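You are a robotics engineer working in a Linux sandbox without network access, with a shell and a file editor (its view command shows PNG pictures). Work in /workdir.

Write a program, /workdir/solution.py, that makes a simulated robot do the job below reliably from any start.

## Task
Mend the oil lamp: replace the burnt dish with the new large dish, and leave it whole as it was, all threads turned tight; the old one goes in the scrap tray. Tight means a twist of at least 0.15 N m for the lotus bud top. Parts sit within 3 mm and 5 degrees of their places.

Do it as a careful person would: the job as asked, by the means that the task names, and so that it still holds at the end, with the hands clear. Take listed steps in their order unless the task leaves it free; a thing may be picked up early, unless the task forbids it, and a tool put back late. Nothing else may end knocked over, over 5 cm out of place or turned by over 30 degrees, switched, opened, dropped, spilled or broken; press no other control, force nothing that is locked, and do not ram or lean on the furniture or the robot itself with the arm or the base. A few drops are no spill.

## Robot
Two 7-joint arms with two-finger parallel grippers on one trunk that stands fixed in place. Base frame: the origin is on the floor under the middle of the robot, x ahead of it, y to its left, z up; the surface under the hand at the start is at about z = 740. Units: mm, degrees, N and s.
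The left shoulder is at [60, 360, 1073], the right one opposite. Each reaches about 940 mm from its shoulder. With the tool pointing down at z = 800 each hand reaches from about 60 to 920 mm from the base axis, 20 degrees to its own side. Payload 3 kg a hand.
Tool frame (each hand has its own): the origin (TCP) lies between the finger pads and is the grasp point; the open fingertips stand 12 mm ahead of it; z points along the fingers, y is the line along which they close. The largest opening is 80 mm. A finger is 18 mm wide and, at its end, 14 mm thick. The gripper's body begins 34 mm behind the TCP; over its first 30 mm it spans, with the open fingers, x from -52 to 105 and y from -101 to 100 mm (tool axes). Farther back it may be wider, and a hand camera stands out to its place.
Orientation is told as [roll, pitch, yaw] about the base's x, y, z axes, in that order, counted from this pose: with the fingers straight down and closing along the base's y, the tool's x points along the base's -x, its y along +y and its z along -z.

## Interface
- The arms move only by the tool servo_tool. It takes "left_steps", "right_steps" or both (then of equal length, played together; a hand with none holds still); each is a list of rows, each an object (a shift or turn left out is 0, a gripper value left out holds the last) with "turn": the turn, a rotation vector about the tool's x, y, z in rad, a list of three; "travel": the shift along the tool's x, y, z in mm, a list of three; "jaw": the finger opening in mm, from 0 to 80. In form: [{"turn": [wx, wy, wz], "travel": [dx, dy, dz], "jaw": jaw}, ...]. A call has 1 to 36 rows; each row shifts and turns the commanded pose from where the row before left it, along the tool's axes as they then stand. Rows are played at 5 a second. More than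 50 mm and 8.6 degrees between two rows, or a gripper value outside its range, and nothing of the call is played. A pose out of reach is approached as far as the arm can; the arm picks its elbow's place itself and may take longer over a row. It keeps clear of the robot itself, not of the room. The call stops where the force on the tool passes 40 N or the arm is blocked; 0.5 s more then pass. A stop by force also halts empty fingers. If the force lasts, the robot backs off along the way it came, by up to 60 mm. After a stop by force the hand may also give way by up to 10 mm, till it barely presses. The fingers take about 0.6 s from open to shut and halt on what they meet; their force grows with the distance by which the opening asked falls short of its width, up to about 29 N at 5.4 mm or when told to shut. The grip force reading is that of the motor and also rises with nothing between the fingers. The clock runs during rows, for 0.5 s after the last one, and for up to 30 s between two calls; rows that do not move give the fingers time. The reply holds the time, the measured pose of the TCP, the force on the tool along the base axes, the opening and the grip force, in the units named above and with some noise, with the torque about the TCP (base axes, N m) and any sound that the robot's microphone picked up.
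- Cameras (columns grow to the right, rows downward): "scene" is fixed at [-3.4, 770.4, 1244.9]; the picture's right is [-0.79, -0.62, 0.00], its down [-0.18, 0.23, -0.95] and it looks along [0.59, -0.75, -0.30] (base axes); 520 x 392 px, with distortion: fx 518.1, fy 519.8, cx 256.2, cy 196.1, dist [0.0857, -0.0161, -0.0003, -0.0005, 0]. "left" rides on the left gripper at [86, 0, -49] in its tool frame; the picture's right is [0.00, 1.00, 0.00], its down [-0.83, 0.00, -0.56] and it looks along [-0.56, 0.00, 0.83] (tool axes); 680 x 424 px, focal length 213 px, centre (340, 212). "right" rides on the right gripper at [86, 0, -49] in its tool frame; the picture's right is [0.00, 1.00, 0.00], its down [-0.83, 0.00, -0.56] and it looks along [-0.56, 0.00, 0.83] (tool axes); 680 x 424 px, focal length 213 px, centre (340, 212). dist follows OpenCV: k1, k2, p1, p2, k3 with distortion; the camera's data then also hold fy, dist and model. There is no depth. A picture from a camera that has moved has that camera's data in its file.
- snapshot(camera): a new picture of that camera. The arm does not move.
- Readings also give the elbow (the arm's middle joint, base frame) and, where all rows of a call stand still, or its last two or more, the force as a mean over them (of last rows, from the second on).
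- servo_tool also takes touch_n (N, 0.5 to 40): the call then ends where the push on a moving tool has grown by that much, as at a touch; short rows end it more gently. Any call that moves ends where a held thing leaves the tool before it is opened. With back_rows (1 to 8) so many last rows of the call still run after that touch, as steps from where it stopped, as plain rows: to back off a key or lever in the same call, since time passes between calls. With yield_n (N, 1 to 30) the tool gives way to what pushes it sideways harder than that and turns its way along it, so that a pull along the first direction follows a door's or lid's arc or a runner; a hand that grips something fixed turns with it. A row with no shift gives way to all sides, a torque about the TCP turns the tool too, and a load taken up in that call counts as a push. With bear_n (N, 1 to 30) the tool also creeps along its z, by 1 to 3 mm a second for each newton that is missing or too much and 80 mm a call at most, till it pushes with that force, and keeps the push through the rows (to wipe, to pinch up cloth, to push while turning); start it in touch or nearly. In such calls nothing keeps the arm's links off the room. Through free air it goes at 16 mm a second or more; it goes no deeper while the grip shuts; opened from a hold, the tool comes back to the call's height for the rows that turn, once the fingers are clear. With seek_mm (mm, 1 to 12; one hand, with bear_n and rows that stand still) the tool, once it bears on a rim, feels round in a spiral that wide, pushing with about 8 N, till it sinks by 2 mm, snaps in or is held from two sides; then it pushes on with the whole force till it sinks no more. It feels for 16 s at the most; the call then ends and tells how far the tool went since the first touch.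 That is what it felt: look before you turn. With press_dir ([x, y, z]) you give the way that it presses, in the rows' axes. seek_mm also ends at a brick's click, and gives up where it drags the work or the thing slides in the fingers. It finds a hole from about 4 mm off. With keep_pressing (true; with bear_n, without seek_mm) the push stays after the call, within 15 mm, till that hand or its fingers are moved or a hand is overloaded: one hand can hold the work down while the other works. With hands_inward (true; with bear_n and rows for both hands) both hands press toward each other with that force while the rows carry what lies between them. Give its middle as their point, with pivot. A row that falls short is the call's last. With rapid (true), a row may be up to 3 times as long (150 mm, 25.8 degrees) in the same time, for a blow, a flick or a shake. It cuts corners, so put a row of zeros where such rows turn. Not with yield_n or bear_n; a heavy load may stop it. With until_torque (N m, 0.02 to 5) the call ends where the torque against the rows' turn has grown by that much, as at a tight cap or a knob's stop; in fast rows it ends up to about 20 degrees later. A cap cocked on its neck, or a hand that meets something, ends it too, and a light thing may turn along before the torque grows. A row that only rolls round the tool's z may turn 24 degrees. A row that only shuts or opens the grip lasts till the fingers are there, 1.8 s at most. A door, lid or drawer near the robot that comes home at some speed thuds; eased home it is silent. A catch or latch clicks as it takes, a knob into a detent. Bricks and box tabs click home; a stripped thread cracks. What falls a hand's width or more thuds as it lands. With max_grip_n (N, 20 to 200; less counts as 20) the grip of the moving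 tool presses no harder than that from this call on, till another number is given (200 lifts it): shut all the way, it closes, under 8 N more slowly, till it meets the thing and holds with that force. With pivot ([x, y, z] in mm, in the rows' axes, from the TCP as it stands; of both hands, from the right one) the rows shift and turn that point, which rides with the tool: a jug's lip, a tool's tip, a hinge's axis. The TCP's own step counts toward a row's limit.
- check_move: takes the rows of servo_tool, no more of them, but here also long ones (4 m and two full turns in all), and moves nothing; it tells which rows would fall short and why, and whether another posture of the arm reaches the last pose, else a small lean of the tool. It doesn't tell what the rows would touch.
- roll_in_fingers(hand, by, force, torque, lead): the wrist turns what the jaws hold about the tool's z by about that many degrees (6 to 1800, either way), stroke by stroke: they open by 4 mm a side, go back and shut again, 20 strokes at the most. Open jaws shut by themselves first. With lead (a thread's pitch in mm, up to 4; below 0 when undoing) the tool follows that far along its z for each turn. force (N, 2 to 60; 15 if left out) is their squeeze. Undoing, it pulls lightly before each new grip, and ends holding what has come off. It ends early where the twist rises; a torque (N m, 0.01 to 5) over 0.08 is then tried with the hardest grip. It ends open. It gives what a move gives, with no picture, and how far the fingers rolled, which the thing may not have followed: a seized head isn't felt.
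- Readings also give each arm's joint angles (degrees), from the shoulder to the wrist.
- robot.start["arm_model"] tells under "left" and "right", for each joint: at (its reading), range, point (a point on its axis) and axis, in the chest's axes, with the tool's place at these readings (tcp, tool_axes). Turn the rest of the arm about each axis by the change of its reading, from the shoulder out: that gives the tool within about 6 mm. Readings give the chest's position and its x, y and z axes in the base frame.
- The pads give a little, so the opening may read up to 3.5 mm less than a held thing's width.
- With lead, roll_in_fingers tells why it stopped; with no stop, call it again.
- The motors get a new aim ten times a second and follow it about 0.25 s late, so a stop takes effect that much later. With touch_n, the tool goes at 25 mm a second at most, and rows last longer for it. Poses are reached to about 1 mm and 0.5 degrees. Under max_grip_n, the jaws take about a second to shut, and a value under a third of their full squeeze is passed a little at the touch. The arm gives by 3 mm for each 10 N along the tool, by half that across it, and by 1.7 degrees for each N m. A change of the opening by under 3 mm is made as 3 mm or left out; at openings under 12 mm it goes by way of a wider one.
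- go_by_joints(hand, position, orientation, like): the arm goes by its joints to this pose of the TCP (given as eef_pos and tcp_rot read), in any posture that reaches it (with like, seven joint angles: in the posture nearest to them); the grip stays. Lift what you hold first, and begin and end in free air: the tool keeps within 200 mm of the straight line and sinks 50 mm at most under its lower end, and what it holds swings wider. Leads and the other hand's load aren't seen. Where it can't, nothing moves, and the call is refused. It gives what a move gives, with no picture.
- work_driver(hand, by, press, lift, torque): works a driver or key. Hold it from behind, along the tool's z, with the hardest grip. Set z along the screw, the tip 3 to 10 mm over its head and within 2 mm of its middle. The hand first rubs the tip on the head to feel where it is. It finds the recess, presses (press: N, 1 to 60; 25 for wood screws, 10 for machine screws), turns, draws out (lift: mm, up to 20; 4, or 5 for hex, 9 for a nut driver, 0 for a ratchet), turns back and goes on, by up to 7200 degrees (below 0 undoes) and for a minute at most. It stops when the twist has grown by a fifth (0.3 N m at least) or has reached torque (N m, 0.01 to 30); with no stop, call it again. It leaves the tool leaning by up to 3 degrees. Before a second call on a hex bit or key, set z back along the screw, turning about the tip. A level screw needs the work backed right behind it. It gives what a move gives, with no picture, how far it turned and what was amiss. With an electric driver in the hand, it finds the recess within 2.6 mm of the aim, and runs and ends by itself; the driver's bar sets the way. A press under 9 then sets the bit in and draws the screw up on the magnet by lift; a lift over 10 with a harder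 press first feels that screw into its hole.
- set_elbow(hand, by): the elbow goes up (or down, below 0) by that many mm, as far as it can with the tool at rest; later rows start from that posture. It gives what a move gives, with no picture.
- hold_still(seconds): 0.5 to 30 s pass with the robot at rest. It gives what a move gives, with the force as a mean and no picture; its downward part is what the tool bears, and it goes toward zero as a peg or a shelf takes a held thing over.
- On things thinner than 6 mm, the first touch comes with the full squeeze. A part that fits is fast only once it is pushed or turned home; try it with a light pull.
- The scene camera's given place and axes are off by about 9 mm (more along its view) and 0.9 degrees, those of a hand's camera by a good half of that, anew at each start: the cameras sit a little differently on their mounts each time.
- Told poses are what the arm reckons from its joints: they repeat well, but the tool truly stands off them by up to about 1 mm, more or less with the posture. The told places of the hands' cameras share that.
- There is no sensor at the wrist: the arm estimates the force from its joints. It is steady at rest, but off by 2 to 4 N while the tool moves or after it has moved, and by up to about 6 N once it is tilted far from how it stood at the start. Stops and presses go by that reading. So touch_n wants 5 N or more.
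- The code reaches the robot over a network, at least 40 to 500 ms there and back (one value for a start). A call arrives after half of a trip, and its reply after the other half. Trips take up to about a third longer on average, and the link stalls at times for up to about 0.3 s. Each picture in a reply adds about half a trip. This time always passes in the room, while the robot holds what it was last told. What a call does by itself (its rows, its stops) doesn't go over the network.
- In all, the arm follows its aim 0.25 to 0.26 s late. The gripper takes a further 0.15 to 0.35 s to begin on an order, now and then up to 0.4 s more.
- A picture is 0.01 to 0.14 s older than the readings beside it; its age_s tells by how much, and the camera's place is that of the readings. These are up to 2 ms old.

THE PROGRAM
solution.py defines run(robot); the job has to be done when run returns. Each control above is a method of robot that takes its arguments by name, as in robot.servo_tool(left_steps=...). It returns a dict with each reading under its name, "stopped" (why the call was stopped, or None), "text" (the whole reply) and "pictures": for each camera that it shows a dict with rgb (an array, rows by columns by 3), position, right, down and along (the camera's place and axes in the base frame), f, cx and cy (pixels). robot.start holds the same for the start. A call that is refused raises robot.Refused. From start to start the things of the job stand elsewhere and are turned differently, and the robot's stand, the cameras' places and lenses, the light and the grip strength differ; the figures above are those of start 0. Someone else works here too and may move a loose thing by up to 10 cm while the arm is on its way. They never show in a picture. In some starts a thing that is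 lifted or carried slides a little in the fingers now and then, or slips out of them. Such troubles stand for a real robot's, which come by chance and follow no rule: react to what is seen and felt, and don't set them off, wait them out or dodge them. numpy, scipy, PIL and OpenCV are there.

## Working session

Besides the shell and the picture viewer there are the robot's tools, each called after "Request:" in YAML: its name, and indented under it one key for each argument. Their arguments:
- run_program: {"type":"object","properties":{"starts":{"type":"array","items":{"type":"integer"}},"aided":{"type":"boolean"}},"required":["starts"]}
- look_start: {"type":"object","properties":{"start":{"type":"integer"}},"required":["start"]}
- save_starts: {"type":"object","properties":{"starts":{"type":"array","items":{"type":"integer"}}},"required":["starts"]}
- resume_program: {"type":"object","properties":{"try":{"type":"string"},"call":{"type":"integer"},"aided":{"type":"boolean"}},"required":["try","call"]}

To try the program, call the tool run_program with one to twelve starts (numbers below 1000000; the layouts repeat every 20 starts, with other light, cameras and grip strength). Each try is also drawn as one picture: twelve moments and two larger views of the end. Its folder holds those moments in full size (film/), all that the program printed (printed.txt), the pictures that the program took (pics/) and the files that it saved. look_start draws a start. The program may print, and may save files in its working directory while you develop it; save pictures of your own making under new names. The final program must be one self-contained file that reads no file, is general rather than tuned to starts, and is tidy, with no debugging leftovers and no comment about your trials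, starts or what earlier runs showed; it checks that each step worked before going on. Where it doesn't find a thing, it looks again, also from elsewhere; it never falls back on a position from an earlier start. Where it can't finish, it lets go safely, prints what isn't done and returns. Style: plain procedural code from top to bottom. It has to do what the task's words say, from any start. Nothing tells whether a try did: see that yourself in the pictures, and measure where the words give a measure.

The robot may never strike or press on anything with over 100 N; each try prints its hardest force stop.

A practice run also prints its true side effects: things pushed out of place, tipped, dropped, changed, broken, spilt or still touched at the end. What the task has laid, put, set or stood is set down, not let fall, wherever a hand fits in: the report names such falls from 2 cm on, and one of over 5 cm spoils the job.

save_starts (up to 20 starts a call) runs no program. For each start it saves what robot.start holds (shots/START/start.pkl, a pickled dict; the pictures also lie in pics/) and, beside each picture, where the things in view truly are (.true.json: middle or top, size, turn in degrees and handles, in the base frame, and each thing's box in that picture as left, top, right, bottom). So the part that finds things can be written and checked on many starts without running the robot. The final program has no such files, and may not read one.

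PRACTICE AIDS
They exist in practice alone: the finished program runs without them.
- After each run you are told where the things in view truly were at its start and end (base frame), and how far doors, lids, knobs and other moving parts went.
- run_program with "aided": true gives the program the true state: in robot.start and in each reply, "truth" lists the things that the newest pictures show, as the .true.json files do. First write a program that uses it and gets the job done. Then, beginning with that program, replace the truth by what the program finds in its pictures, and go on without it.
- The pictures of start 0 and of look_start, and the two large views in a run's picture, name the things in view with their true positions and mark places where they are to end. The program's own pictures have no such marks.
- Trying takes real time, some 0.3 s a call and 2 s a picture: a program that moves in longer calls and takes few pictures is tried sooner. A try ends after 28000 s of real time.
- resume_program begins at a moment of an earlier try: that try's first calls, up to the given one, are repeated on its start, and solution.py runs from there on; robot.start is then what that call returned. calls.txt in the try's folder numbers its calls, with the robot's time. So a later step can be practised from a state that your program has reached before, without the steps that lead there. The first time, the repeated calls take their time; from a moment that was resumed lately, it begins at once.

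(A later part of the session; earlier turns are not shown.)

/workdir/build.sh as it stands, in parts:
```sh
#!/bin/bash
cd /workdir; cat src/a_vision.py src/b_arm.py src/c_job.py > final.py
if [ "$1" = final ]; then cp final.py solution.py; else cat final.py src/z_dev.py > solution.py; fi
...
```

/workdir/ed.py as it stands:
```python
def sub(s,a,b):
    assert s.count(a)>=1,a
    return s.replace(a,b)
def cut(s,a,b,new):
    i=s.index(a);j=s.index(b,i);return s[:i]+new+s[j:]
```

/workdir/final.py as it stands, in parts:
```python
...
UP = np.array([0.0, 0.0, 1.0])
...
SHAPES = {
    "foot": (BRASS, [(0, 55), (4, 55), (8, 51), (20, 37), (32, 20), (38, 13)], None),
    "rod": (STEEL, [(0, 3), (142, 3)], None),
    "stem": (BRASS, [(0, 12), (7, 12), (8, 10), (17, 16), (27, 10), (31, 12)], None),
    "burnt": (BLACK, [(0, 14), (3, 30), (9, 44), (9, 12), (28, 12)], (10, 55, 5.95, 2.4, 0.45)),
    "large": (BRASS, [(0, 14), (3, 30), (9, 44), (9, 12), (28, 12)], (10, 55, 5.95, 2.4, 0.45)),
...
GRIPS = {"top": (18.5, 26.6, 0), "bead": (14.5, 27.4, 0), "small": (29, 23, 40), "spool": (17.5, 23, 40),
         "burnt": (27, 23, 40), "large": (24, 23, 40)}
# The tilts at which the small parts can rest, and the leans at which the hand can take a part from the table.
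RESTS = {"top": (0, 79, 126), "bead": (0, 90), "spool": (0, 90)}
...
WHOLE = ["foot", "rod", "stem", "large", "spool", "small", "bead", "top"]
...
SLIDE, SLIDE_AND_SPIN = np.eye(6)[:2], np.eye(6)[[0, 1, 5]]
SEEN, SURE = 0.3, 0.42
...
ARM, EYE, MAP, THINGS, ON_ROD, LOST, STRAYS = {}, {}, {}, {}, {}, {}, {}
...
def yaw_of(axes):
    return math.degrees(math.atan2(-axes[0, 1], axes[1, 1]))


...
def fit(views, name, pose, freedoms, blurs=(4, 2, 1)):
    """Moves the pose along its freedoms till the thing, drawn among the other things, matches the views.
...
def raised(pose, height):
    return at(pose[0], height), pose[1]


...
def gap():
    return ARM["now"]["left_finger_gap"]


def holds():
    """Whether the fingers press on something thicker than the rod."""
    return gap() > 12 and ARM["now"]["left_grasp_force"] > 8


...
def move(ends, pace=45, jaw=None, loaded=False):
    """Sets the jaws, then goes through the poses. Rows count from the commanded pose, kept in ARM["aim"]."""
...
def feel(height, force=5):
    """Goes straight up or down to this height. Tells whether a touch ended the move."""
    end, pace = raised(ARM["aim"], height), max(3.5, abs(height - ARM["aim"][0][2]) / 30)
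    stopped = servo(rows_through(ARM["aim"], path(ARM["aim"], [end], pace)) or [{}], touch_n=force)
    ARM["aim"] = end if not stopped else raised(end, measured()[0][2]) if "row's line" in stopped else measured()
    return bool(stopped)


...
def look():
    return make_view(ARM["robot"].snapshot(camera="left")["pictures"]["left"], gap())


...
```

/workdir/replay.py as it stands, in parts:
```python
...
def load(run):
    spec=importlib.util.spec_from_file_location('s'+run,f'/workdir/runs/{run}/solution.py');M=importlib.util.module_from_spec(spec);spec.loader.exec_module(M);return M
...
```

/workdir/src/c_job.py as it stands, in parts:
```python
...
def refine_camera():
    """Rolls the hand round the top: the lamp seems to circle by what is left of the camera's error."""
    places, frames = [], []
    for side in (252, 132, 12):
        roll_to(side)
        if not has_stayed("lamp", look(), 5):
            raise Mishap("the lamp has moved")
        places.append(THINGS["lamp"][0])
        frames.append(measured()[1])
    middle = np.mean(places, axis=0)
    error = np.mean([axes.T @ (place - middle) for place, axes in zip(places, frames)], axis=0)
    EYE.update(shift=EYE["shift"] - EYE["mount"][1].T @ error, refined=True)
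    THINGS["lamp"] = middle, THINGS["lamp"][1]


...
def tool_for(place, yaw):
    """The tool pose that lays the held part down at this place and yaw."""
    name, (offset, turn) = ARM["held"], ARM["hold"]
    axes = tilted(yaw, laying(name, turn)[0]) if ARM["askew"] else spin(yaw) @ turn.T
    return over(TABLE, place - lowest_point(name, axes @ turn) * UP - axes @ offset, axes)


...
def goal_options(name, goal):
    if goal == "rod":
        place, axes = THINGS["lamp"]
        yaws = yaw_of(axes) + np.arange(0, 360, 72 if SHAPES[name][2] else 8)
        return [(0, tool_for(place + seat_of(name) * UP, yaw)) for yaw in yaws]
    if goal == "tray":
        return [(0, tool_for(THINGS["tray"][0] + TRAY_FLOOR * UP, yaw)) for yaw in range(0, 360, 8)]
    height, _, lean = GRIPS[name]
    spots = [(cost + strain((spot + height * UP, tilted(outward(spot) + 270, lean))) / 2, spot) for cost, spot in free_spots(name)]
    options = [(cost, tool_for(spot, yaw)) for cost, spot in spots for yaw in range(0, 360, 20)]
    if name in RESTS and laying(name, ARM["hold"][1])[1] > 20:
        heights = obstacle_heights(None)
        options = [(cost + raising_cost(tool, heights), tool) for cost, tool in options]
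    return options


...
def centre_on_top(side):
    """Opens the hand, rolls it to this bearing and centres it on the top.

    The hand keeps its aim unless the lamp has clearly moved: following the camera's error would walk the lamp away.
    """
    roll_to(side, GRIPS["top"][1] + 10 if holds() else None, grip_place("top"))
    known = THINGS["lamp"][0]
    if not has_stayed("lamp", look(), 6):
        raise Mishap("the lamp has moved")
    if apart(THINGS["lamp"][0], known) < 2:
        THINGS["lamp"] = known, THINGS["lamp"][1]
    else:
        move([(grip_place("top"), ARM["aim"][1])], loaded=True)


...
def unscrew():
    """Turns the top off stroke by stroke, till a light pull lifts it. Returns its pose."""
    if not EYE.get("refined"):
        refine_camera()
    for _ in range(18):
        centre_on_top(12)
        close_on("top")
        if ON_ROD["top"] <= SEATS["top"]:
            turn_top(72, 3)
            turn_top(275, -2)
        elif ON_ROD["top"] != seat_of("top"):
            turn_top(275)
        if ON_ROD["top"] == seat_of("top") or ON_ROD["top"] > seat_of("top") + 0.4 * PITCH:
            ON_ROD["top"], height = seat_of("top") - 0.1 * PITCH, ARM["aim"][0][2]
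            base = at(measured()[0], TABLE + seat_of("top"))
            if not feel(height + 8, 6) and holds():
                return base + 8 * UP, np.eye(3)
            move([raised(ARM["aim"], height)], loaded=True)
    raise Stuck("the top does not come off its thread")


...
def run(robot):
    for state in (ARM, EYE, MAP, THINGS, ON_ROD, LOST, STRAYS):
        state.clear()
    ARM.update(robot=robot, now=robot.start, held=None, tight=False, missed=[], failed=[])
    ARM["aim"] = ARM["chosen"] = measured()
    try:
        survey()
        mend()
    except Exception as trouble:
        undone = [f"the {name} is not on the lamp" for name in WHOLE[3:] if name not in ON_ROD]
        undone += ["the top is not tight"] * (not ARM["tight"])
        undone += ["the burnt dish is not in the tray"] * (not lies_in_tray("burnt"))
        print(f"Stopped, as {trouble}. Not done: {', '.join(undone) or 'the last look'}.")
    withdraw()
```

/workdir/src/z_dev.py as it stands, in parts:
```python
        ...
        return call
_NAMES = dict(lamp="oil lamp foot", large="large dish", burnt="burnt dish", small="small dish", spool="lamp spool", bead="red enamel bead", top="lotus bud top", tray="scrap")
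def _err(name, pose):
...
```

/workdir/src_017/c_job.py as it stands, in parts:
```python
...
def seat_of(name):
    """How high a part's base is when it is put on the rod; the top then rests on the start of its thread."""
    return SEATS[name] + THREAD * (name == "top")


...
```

View /workdir/runs/028_start108/film.png

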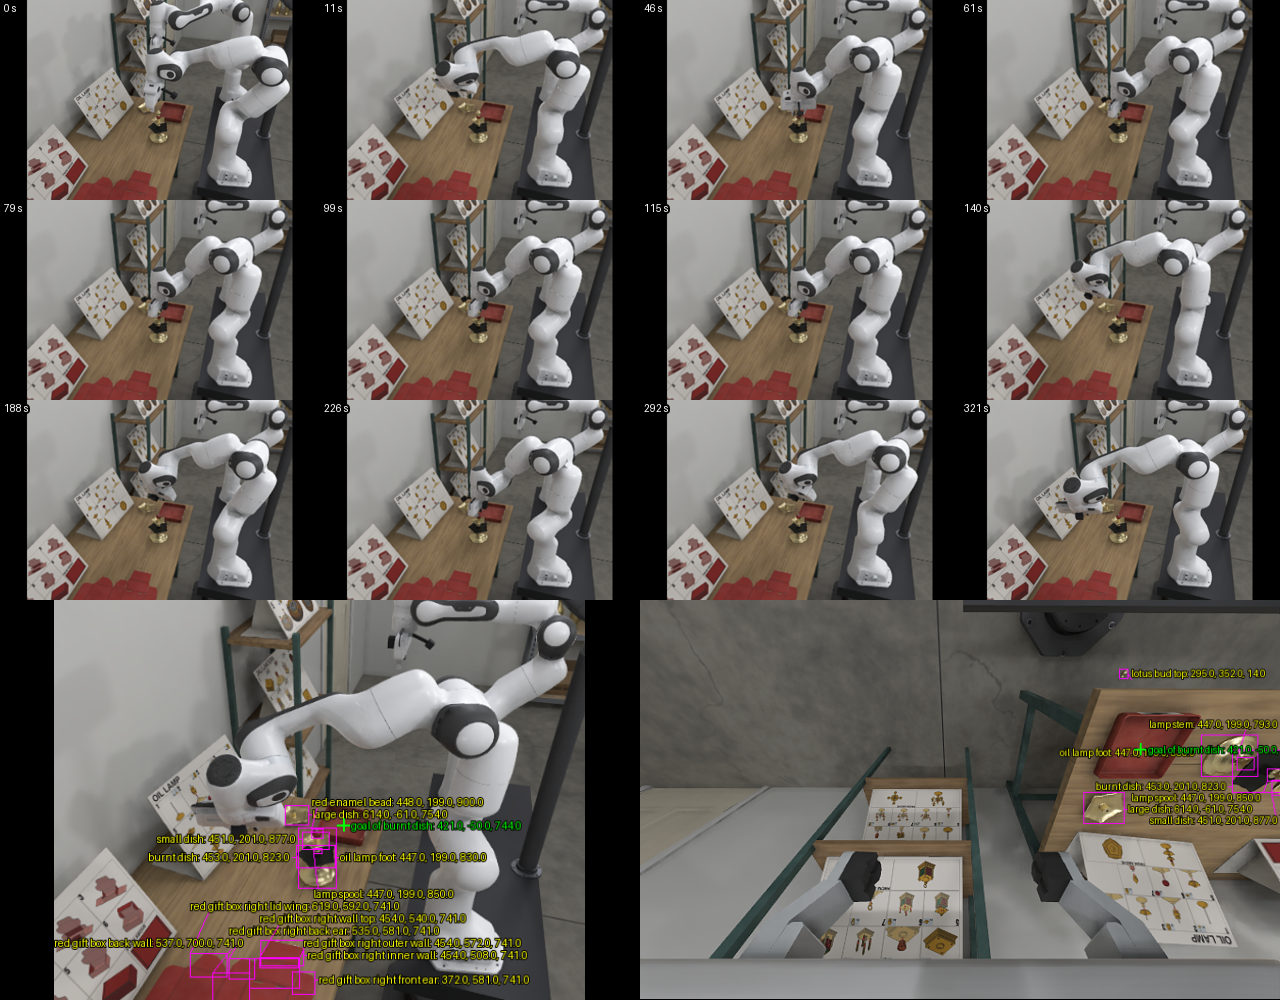

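```bash
cd /workdir; cat > x7.py <<'E'
import pickle,sys
L=pickle.load(open(f'runs/{sys.argv[1]}/log.pkl','rb'));t=0;last=None
for i,(n,k,r) in enumerate(L):
    t=r.get('clock',t)
    if r.get('truth') and n=='snapshot' and t>float(sys.argv[2]):
        d={x['name']:x for x in r['truth']}
        row=[(d[k]['yaw'],d[k]['tilt']) if k in d else None for k in('oil lamp foot','lamp stem','large dish','lamp spool','small dish','red enamel bead','lotus bud top')]
        if row!=last: print(i,t,row)
        last=row
E
python x7.py 028_start140 290; awk '$1+0>345' runs/028_start140/out.txt | grep -E "feel|STOP|twist" | cut -c1-150
```

```text
174 294.7 [(108.0, 0), (108.0, 0), (112.0, 0), (130.0, 0), (130.0, 0), (129.0, 0), (-85.0, 0)]
185 307.5 [(108.0, 0), (108.0, 0), (112.0, 0), (115.0, 1), (130.0, 0), (129.0, 0), (-85.0, 0)]
192 322.2 [(108.0, 0), (108.0, 0), (112.0, 0), (114.0, 0), (130.0, 0), (129.0, 0), (-85.0, 0)]
199 331.3 [(108.0, 0), (108.0, 0), (112.0, 0), (114.0, 0), (112.0, 0), (129.0, 0), (-85.0, 0)]
206 345.7 [(108.0, 0), (108.0, 0), (112.0, 0), (114.0, 0), (111.0, 0), (129.0, 0), (-85.0, 0)]
216 358.9 [(108.0, 0), (108.0, 0), (112.0, 0), (114.0, 0), (111.0, 0), (111.0, 1), (-85.0, 0)]
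223 370.1 [(108.0, 0), (108.0, 0), (112.0, 0), (114.0, 0), (111.0, 0), (111.0, 0), (-85.0, 0)]
231 380.0 [(108.0, 0), (108.0, 0), (112.0, 0), (114.0, 0), (111.0, 0), (111.0, 0), (-72.0, 0)]
236 391.6 [(108.0, 0), (108.0, 0), (112.0, 0), (114.0, 0), (111.0, 0), (111.0, 0), (53.0, 0)]
240 401.2 [(108.0, 0), (108.0, 0), (112.0, 0), (114.0, 0), (111.0, 0), (111.0, 0), (150.0, 0)]
244 410.7 [(108.0, 0), (108.0, 0), (112.0, 0), (114.0, 0), (111.0, 0), (111.0, 0), (-112.0, 0)]
248 420.4 [(108.0, 0), (108.0, 0), (112.0, 0), (114.0, 0), (111.0, 0), (111.0, 0), (-15.0, 0)]
252 429.8 [(108.0, 0), (108.0, 0), (112.0, 0), (114.0, 0), (111.0, 0), (111.0, 0), (82.0, 0)]
256 439.3 [(108.0, 0), (108.0, 0), (112.0, 0), (114.0, 0), (111.0, 0), (111.0, 0), (179.0, 0)]
260 449.0 [(108.0, 0), (108.0, 0), (112.0, 0), (114.0, 0), (111.0, 0), (111.0, 0), (-84.0, 0)]
264 458.6 [(108.0, 0), (108.0, 0), (112.0, 0), (114.0, 0), (111.0, 0), (111.0, 0), (13.0, 0)]
271 467.2 [(108.0, 0), (108.0, 0), (112.0, 0), (114.0, 0), (111.0, 0), (111.0, 0), (-111.0, 0)]
278 475.4 [(108.0, 0), (108.0, 0), (112.0, 0), (114.0, 0), (111.0, 0), (111.0, 0), (-116.0, 0)]
285 483.4 [(108.0, 0), (107.0, 0), (112.0, 0), (114.0, 0), (111.0, 0), (111.0, 0), (-122.0, 0)]
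292 491.4 [(108.0, 0), (107.0, 0), (112.0, 0), (114.0, 0), (111.0, 0), (111.0, 0), (-126.0, 0)]
299 499.6 [(107.0, 0), (107.0, 0), (112.0, 0), (114.0, 0), (111.0, 0), (110.0, 0), (-128.0, 0)]
 354.4   feel False 754.5 [479.9, 360.4, 754.5] [1.6, -0.2, -0.5]
 364.4   feel True 897.6 [542.2, 200.5, 905.2] [-0.1, -1.5, -0.6]
 374.5   feel False 758.5 [399.9, 138.9, 758.5] [-0.6, -1.1, -1.1]
 384.1   feel True 925.5 [542.0, 200.2, 933.6] [2.8, -0.4, -0.7]
 465.0   twist 0.28 past 45 grip 32.0 true [108.0, 13.0]
 473.2   twist 0.16 past 52 grip 31.5 true [108.0, -111.0]
 481.2   twist 0.19 past 59 grip 31.9 true [108.0, -116.0]
 489.2   twist 0.22 past 66 grip 32.3 true [108.0, -122.0]
 497.4   twist 0.18 past 73 grip 32.5 true [108.0, -126.0]
```

```bash
cd /workdir; cat > x8.py <<'E'
import pickle,sys
L=pickle.load(open(f'runs/{sys.argv[1]}/log.pkl','rb'));t=0;last=None
for i,(n,k,r) in enumerate(L):
    t=r.get('clock',t)
    if r.get('truth') and n=='snapshot':
        d={x['name']:x for x in r['truth']}
        if 'scrap' in d:
            row=d['scrap']['top'],d['scrap']['yaw']
            if row!=last: print(i,t,row)
            last=row
E
python x8.py 027_start143;python x8.py 028_start140; grep -B9 -A3 "LAID burnt" runs/027_start143/out.txt | cut -c1-170;  grep -A14 "meet something" runs/027_start143/out.txt | cut -c1-170 | head -5; grep -B9 "meet something" runs/027_start143/out.txt | cut -c1-170 | head -9
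```

```text
3 6.2 ([521.0, 0.0, 744.0], -90.0)
67 156.2 ([520.0, -6.0, 744.0], -89.0)
3 5.3 ([495.0, -29.0, 744.0], -5.0)
168 279.0 ([494.0, -29.0, 744.0], -5.0)
 488.7 took burnt call 231
 488.7   choose [521.9, -0.7, 770.4] b280 l40 room 193
 491.0   hold  s0.77/0.78 fit err [-0.3, -0.5, 0.0] yaw -0.6 tilt 0.6/1 | kept err [-0.1, -0.3, -0.3] yaw -0.6 tilt 1.1/1 gap 23.1
 491.0   locate tray True s0.50 err [3.5, -0.8, 0.0] yaw -18.8 tilt 0.0/None
 491.0   choose [523.4, -7.1, 770.4] b281 l40 room 196
 495.4   hold  s0.81/0.81 fit err [-0.4, -0.3, 0.9] yaw 0.2 tilt 1.1/1 | kept err [-0.3, -0.1, 0.5] yaw 0.2 tilt 1.5/1 gap 23.1
 495.4   locate tray True s0.52 err [3.7, -0.8, 0.0] yaw -18.8 tilt 0.0/None
 503.7   feel True 740.0 [523.9, -7.3, 770.4] [-0.3, 1.4, -1.2]
 508.0   locate burnt True s0.79 err [-0.9, -0.3, 0.0] yaw 0.2 tilt 0.0/0
 508.0 LAID burnt tray call 243
 508.0   choose [713.4, 5.9, 764.0] b296 l40 room 108
 512.8   locate large True s0.79 err [0.3, -0.3, 0.0] yaw -0.3 tilt 0.0/0
 518.1   feel False 764.0 [712.8, 6.2, 766.1] [-2.0, 1.2, 2.0]
 177.6 take RAISED the fingers meet something on their way to the top
 177.6   choose [422.4, 100.6, 756.9] b213 l-20 room 238
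 177.6   choose [422.4, 100.6, 756.9] b213 l-20 room 238
 182.7   fallen top 5 1 s0.66 err [-2.0, 0.2, -0.8] yaw -25.6 tilt 126.0/126 [([424.0, 100.0, 753.0], 126)]
 192.8   feel False 756.9 [422.4, 99.5, 757.7] [-1.2, -0.3, 0.7]
 147.8   choose [540.0, 220.0, 758.4] b243 l-0 room 182
 147.8   STOP injected slip of top at [684.0, 267.4, 969.9]
 152.2 set_down RAISED injected slip of top at [684.0, 267.4, 969.9]
 161.4   fallen top 3 4 s0.59 err [-1.6, 0.5, -0.8] yaw -34.2 tilt 126.0/126 [([424.0, 100.0, 753.0], 126)]
 161.4 found top False call 71
 161.4   choose [422.4, 100.5, 754.5] b235 l0 room 303
 161.4   choose [422.4, 100.5, 754.5] b235 l0 room 303
 170.3   fallen top 4 1 s0.63 err [-1.6, 0.6, -0.8] yaw -26.8 tilt 126.0/126 [([424.0, 100.0, 753.0], 126)]
 177.6   feel True 754.5 [423.3, 100.8, 782.0] [-0.9, 0.3, 0.1]
```

```bash
cd /workdir; cat > /tmp/e.py <<'E'
from ed import *
s=open('src/c_job.py').read()
s=sub(s,'''        place, axes = THINGS["lamp"]
        yaws = yaw_of(axes) + np.arange(0, 360, 72 if SHAPES[name][2] else 8)
        return [(0, tool_for(place + seat_of(name) * UP, yaw)) for yaw in yaws]
''','''        yaws = yaw_of(MAP["lobes"]) + np.arange(0, 360, 72 if SHAPES[name][2] else 8)
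        return [(0, tool_for(THINGS["lamp"][0] + seat_of(name) * UP, yaw)) for yaw in yaws]
''')
s=sub(s,'''    place, axes = THINGS["lamp"]
    pose, score = fit([look()], name, (place + lift * UP, axes), SLIDE_AND_SPIN)
    ON_ROD[name] = lift
    return score < SEEN or abs(yaw_of(axes.T @ pose[1])) < 3.5
''','''    pose, score = fit([look()], name, (THINGS["lamp"][0] + lift * UP, MAP["lobes"]), SLIDE_AND_SPIN)
    ON_ROD[name] = lift
    return score < SEEN or abs(yaw_of(MAP["lobes"].T @ pose[1])) < 3.5
''')
s=sub(s,'''            if not feel(height + 8, 6) and holds():
''','''            if not feel(height + 8, 6) and holds():
                MAP.setdefault("lobes", THINGS["lamp"][1])
''')
open('src/c_job.py','w').write(s)
E
python /tmp/e.py; ./build.sh; sed -n '/^def unscrew/,/^def start_thread/p' src/c_job.py
```

```text
1264 final.py
def unscrew():
    """Turns the top off stroke by stroke, till a light pull lifts it. Returns its pose."""
    if not EYE.get("refined"):
        refine_camera()
    for _ in range(18):
        centre_on_top(12)
        close_on("top")
        if ON_ROD["top"] <= SEATS["top"]:
            turn_top(72, 3)
            turn_top(275, -2)
        elif ON_ROD["top"] != seat_of("top"):
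            turn_top(275)
        if ON_ROD["top"] == seat_of("top") or ON_ROD["top"] > seat_of("top") + 0.4 * PITCH:
            ON_ROD["top"], height = seat_of("top") - 0.1 * PITCH, ARM["aim"][0][2]
            base = at(measured()[0], TABLE + seat_of("top"))
            if not feel(height + 8, 6) and holds():
                MAP.setdefault("lobes", THINGS["lamp"][1])
                return base + 8 * UP, np.eye(3)
            move([raised(ARM["aim"], height)], loaded=True)
    raise Stuck("the top does not come off its thread")


def start_thread():
```

```bash
cd /workdir; cat > /tmp/e.py <<'E'
from ed import *
s=open('src/c_job.py').read()
s=sub(s,'''                MAP.setdefault("lobes", THINGS["lamp"][1])
''','')
s=sub(s,'''    THINGS["lamp"] = middle, THINGS["lamp"][1]
''','''    MAP["lobes"] = THINGS["lamp"][1]
    THINGS["lamp"] = middle, MAP["lobes"]
''')
s=sub(s,'''    """Rolls the hand round the top: the lamp seems to circle by what is left of the camera's error."""
''','''    """Rolls the hand round the top: the lamp seems to circle by what is left of the camera's error.

    It also notes how the lobes of the dishes stand, so that they are put back that way.
    """
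''')
s=sub(s,'''            move([raised(ARM["aim"], height)], loaded=True)
''','''            if holds():
                move([raised(ARM["aim"], height)], loaded=True)
''')
s=sub(s,'GRIPS["top"][1] + 10 if holds() else None','GRIPS["top"][1] + 10 if gap() < GRIPS["top"][1] + 6 else None')
s=sub(s,'''        undone = [f"the {name} is not on the lamp" for name in WHOLE[3:] if name not in ON_ROD]
''','''        undone = [f"the {name} is not on the lamp" for name in WHOLE[3:] if name not in ON_ROD]
''')
open('src/c_job.py','w').write(s)
E
python /tmp/e.py; grep -n '"large"\|"small"\|"burnt"\|{name}\|{strays\|{goal' src/*.py | cut -c1-190
```

```text
src/a_vision.py:30:    "burnt": (BLACK, [(0, 14), (3, 30), (9, 44), (9, 12), (28, 12)], (10, 55, 5.95, 2.4, 0.45)),
src/a_vision.py:31:    "large": (BRASS, [(0, 14), (3, 30), (9, 44), (9, 12), (28, 12)], (10, 55, 5.95, 2.4, 0.45)),
src/a_vision.py:33:    "small": (BRASS, [(0, 12), (3, 20), (9, 30), (9, 12), (28, 12)], (11, 36.75, 3.95, 1.7, 0.35)),
src/a_vision.py:41:RADIUS["lamp"] = RADIUS["large"]
src/a_vision.py:42:SEATS = {"foot": 0, "rod": 38, "stem": 38, "burnt": 69, "large": 69, "spool": 97, "small": 123, "bead": 151, "top": 169}
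src/a_vision.py:45:GRIPS = {"top": (18.5, 26.6, 0), "bead": (14.5, 27.4, 0), "small": (29, 23, 40), "spool": (17.5, 23, 40),
src/a_vision.py:46:         "burnt": (27, 23, 40), "large": (24, 23, 40)}
src/a_vision.py:50:DISHES = ("burnt", "large", "small")
src/a_vision.py:51:WHOLE = ["foot", "rod", "stem", "large", "spool", "small", "bead", "top"]
src/c_job.py:27:    raise Stuck(f"the {name} is nowhere to be seen")
src/c_job.py:57:    ON_ROD.update({name: lift for name, lift in SEATS.items() if name != "large"})
src/c_job.py:58:    for name in ("lamp", "tray", "large"):
src/c_job.py:109:        raise Stuck(f"the {name} is nowhere to be seen")
src/c_job.py:190:            raise Mishap(f"the hand has no room to take the {name}")
src/c_job.py:200:            raise Mishap(f"the fingers meet something on their way to the {name}")
src/c_job.py:205:    raise Mishap(f"the {name} does not stay where it is seen")
src/c_job.py:217:    raise Mishap(f"the fingers missed the {name}")
src/c_job.py:253:        raise Mishap(f"the {name} slipped out")
src/c_job.py:292:        wanted = 130 if other == "large" else 70 if other in ("lamp", "tray") else 60
src/c_job.py:351:    raise Mishap(f"the hand finds no way to bring the {name} to the {goal}")
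src/c_job.py:360:        raise Mishap(f"nothing bears the {name}")
src/c_job.py:363:        raise Mishap(f"something lies under the {name}")
src/c_job.py:400:    raise Mishap(f"the {name} does not go down the rod")
src/c_job.py:526:        name = wanted if lies_in_tray("burnt") else "burnt"
src/c_job.py:528:        raise Stuck(f"the hand has no room to take the {strays[0]}")
src/c_job.py:529:    return name and (name, "tray" if name == "burnt" else "rod" if name == wanted and not strays else "table")
src/c_job.py:539:    has_stayed("burnt", view, 5)
src/c_job.py:540:    return lies_in_tray("burnt")
src/c_job.py:599:        undone = [f"the {name} is not on the lamp" for name in WHOLE[3:] if name not in ON_ROD]
src/c_job.py:601:        undone += ["the burnt dish is not in the tray"] * (not lies_in_tray("burnt"))
src/z_dev.py:15:    for name in ("top", "bead", "small", "spool", "burnt", "large"):
src/z_dev.py:51:    t = t[0]; off = {"large": 5.9, "burnt": 5.9, "small": 3.9}.get(name, 0); a = math.radians(t["yaw"] - 90)
```

```bash
cd /workdir; cp -r src src_028; cp mock.py mock_028.py
for n in large small burnt; do sed -i "s/\"$n\"/\"$n dish\"/g" src/*.py; sed -i "s/'$n'/'$n dish'/g" mock.py; done
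python - <<'E'
from ed import *
s=open('src/z_dev.py').read()
s=cut(s,'_NAMES = ','\n','_NAMES = {"lamp": "oil lamp foot", "large dish": "large dish", "burnt dish": "burnt dish", "small dish": "small dish", "spool": "lamp spool", "bead": "red enamel bead", "top": "lotus bud top", "tray": "scrap"}')
open('src/z_dev.py','w').write(s)
s=open('src/a_vision.py').read()
s=cut(s,'SEATS = ','\n','''SEATS = {"foot": 0, "rod": 38, "stem": 38, "burnt dish": 69, "large dish": 69, "spool": 97, "small dish": 123,
         "bead": 151, "top": 169}''')
s=cut(s,'GRIPS = ','# The tilts','''GRIPS = {"top": (18.5, 26.6, 0), "bead": (14.5, 27.4, 0), "small dish": (29, 23, 40), "spool": (17.5, 23, 40),
         "burnt dish": (27, 23, 40), "large dish": (24, 23, 40)}
''')
open('src/a_vision.py','w').write(s)
E
./build.sh; awk 'length>135' final.py | cut -c1-170; timeout 500 ./m2.sh "3" "9"
```

```text
1269 final.py
    ARM["aim"] = place + trust * (true_place - place), axes @ Rot.from_rotvec(trust * Rot.from_matrix(axes.T @ true_axes).as_rotvec()).as_matrix()
        if not (has_stayed(thing, past_held(view), 3 if goal == "rod" else 6) if thing else is_bare(past_held(view), place, RADIUS[name])):
3 True [-0.0, 0.1] 449 183 ((0.7), 'tray', [521.0, 0.0, 770.0]) (8, 7, [520.0, 100.0, 1130.0]) arm 99 cpu 35
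9 True [0.0, -0.1] 461 185 ((1.1), 'tray', [397.0, -163.0, 770.0]) (9, 7, [520.0, 100.0, 1130.0]) arm 79 cpu 35
```

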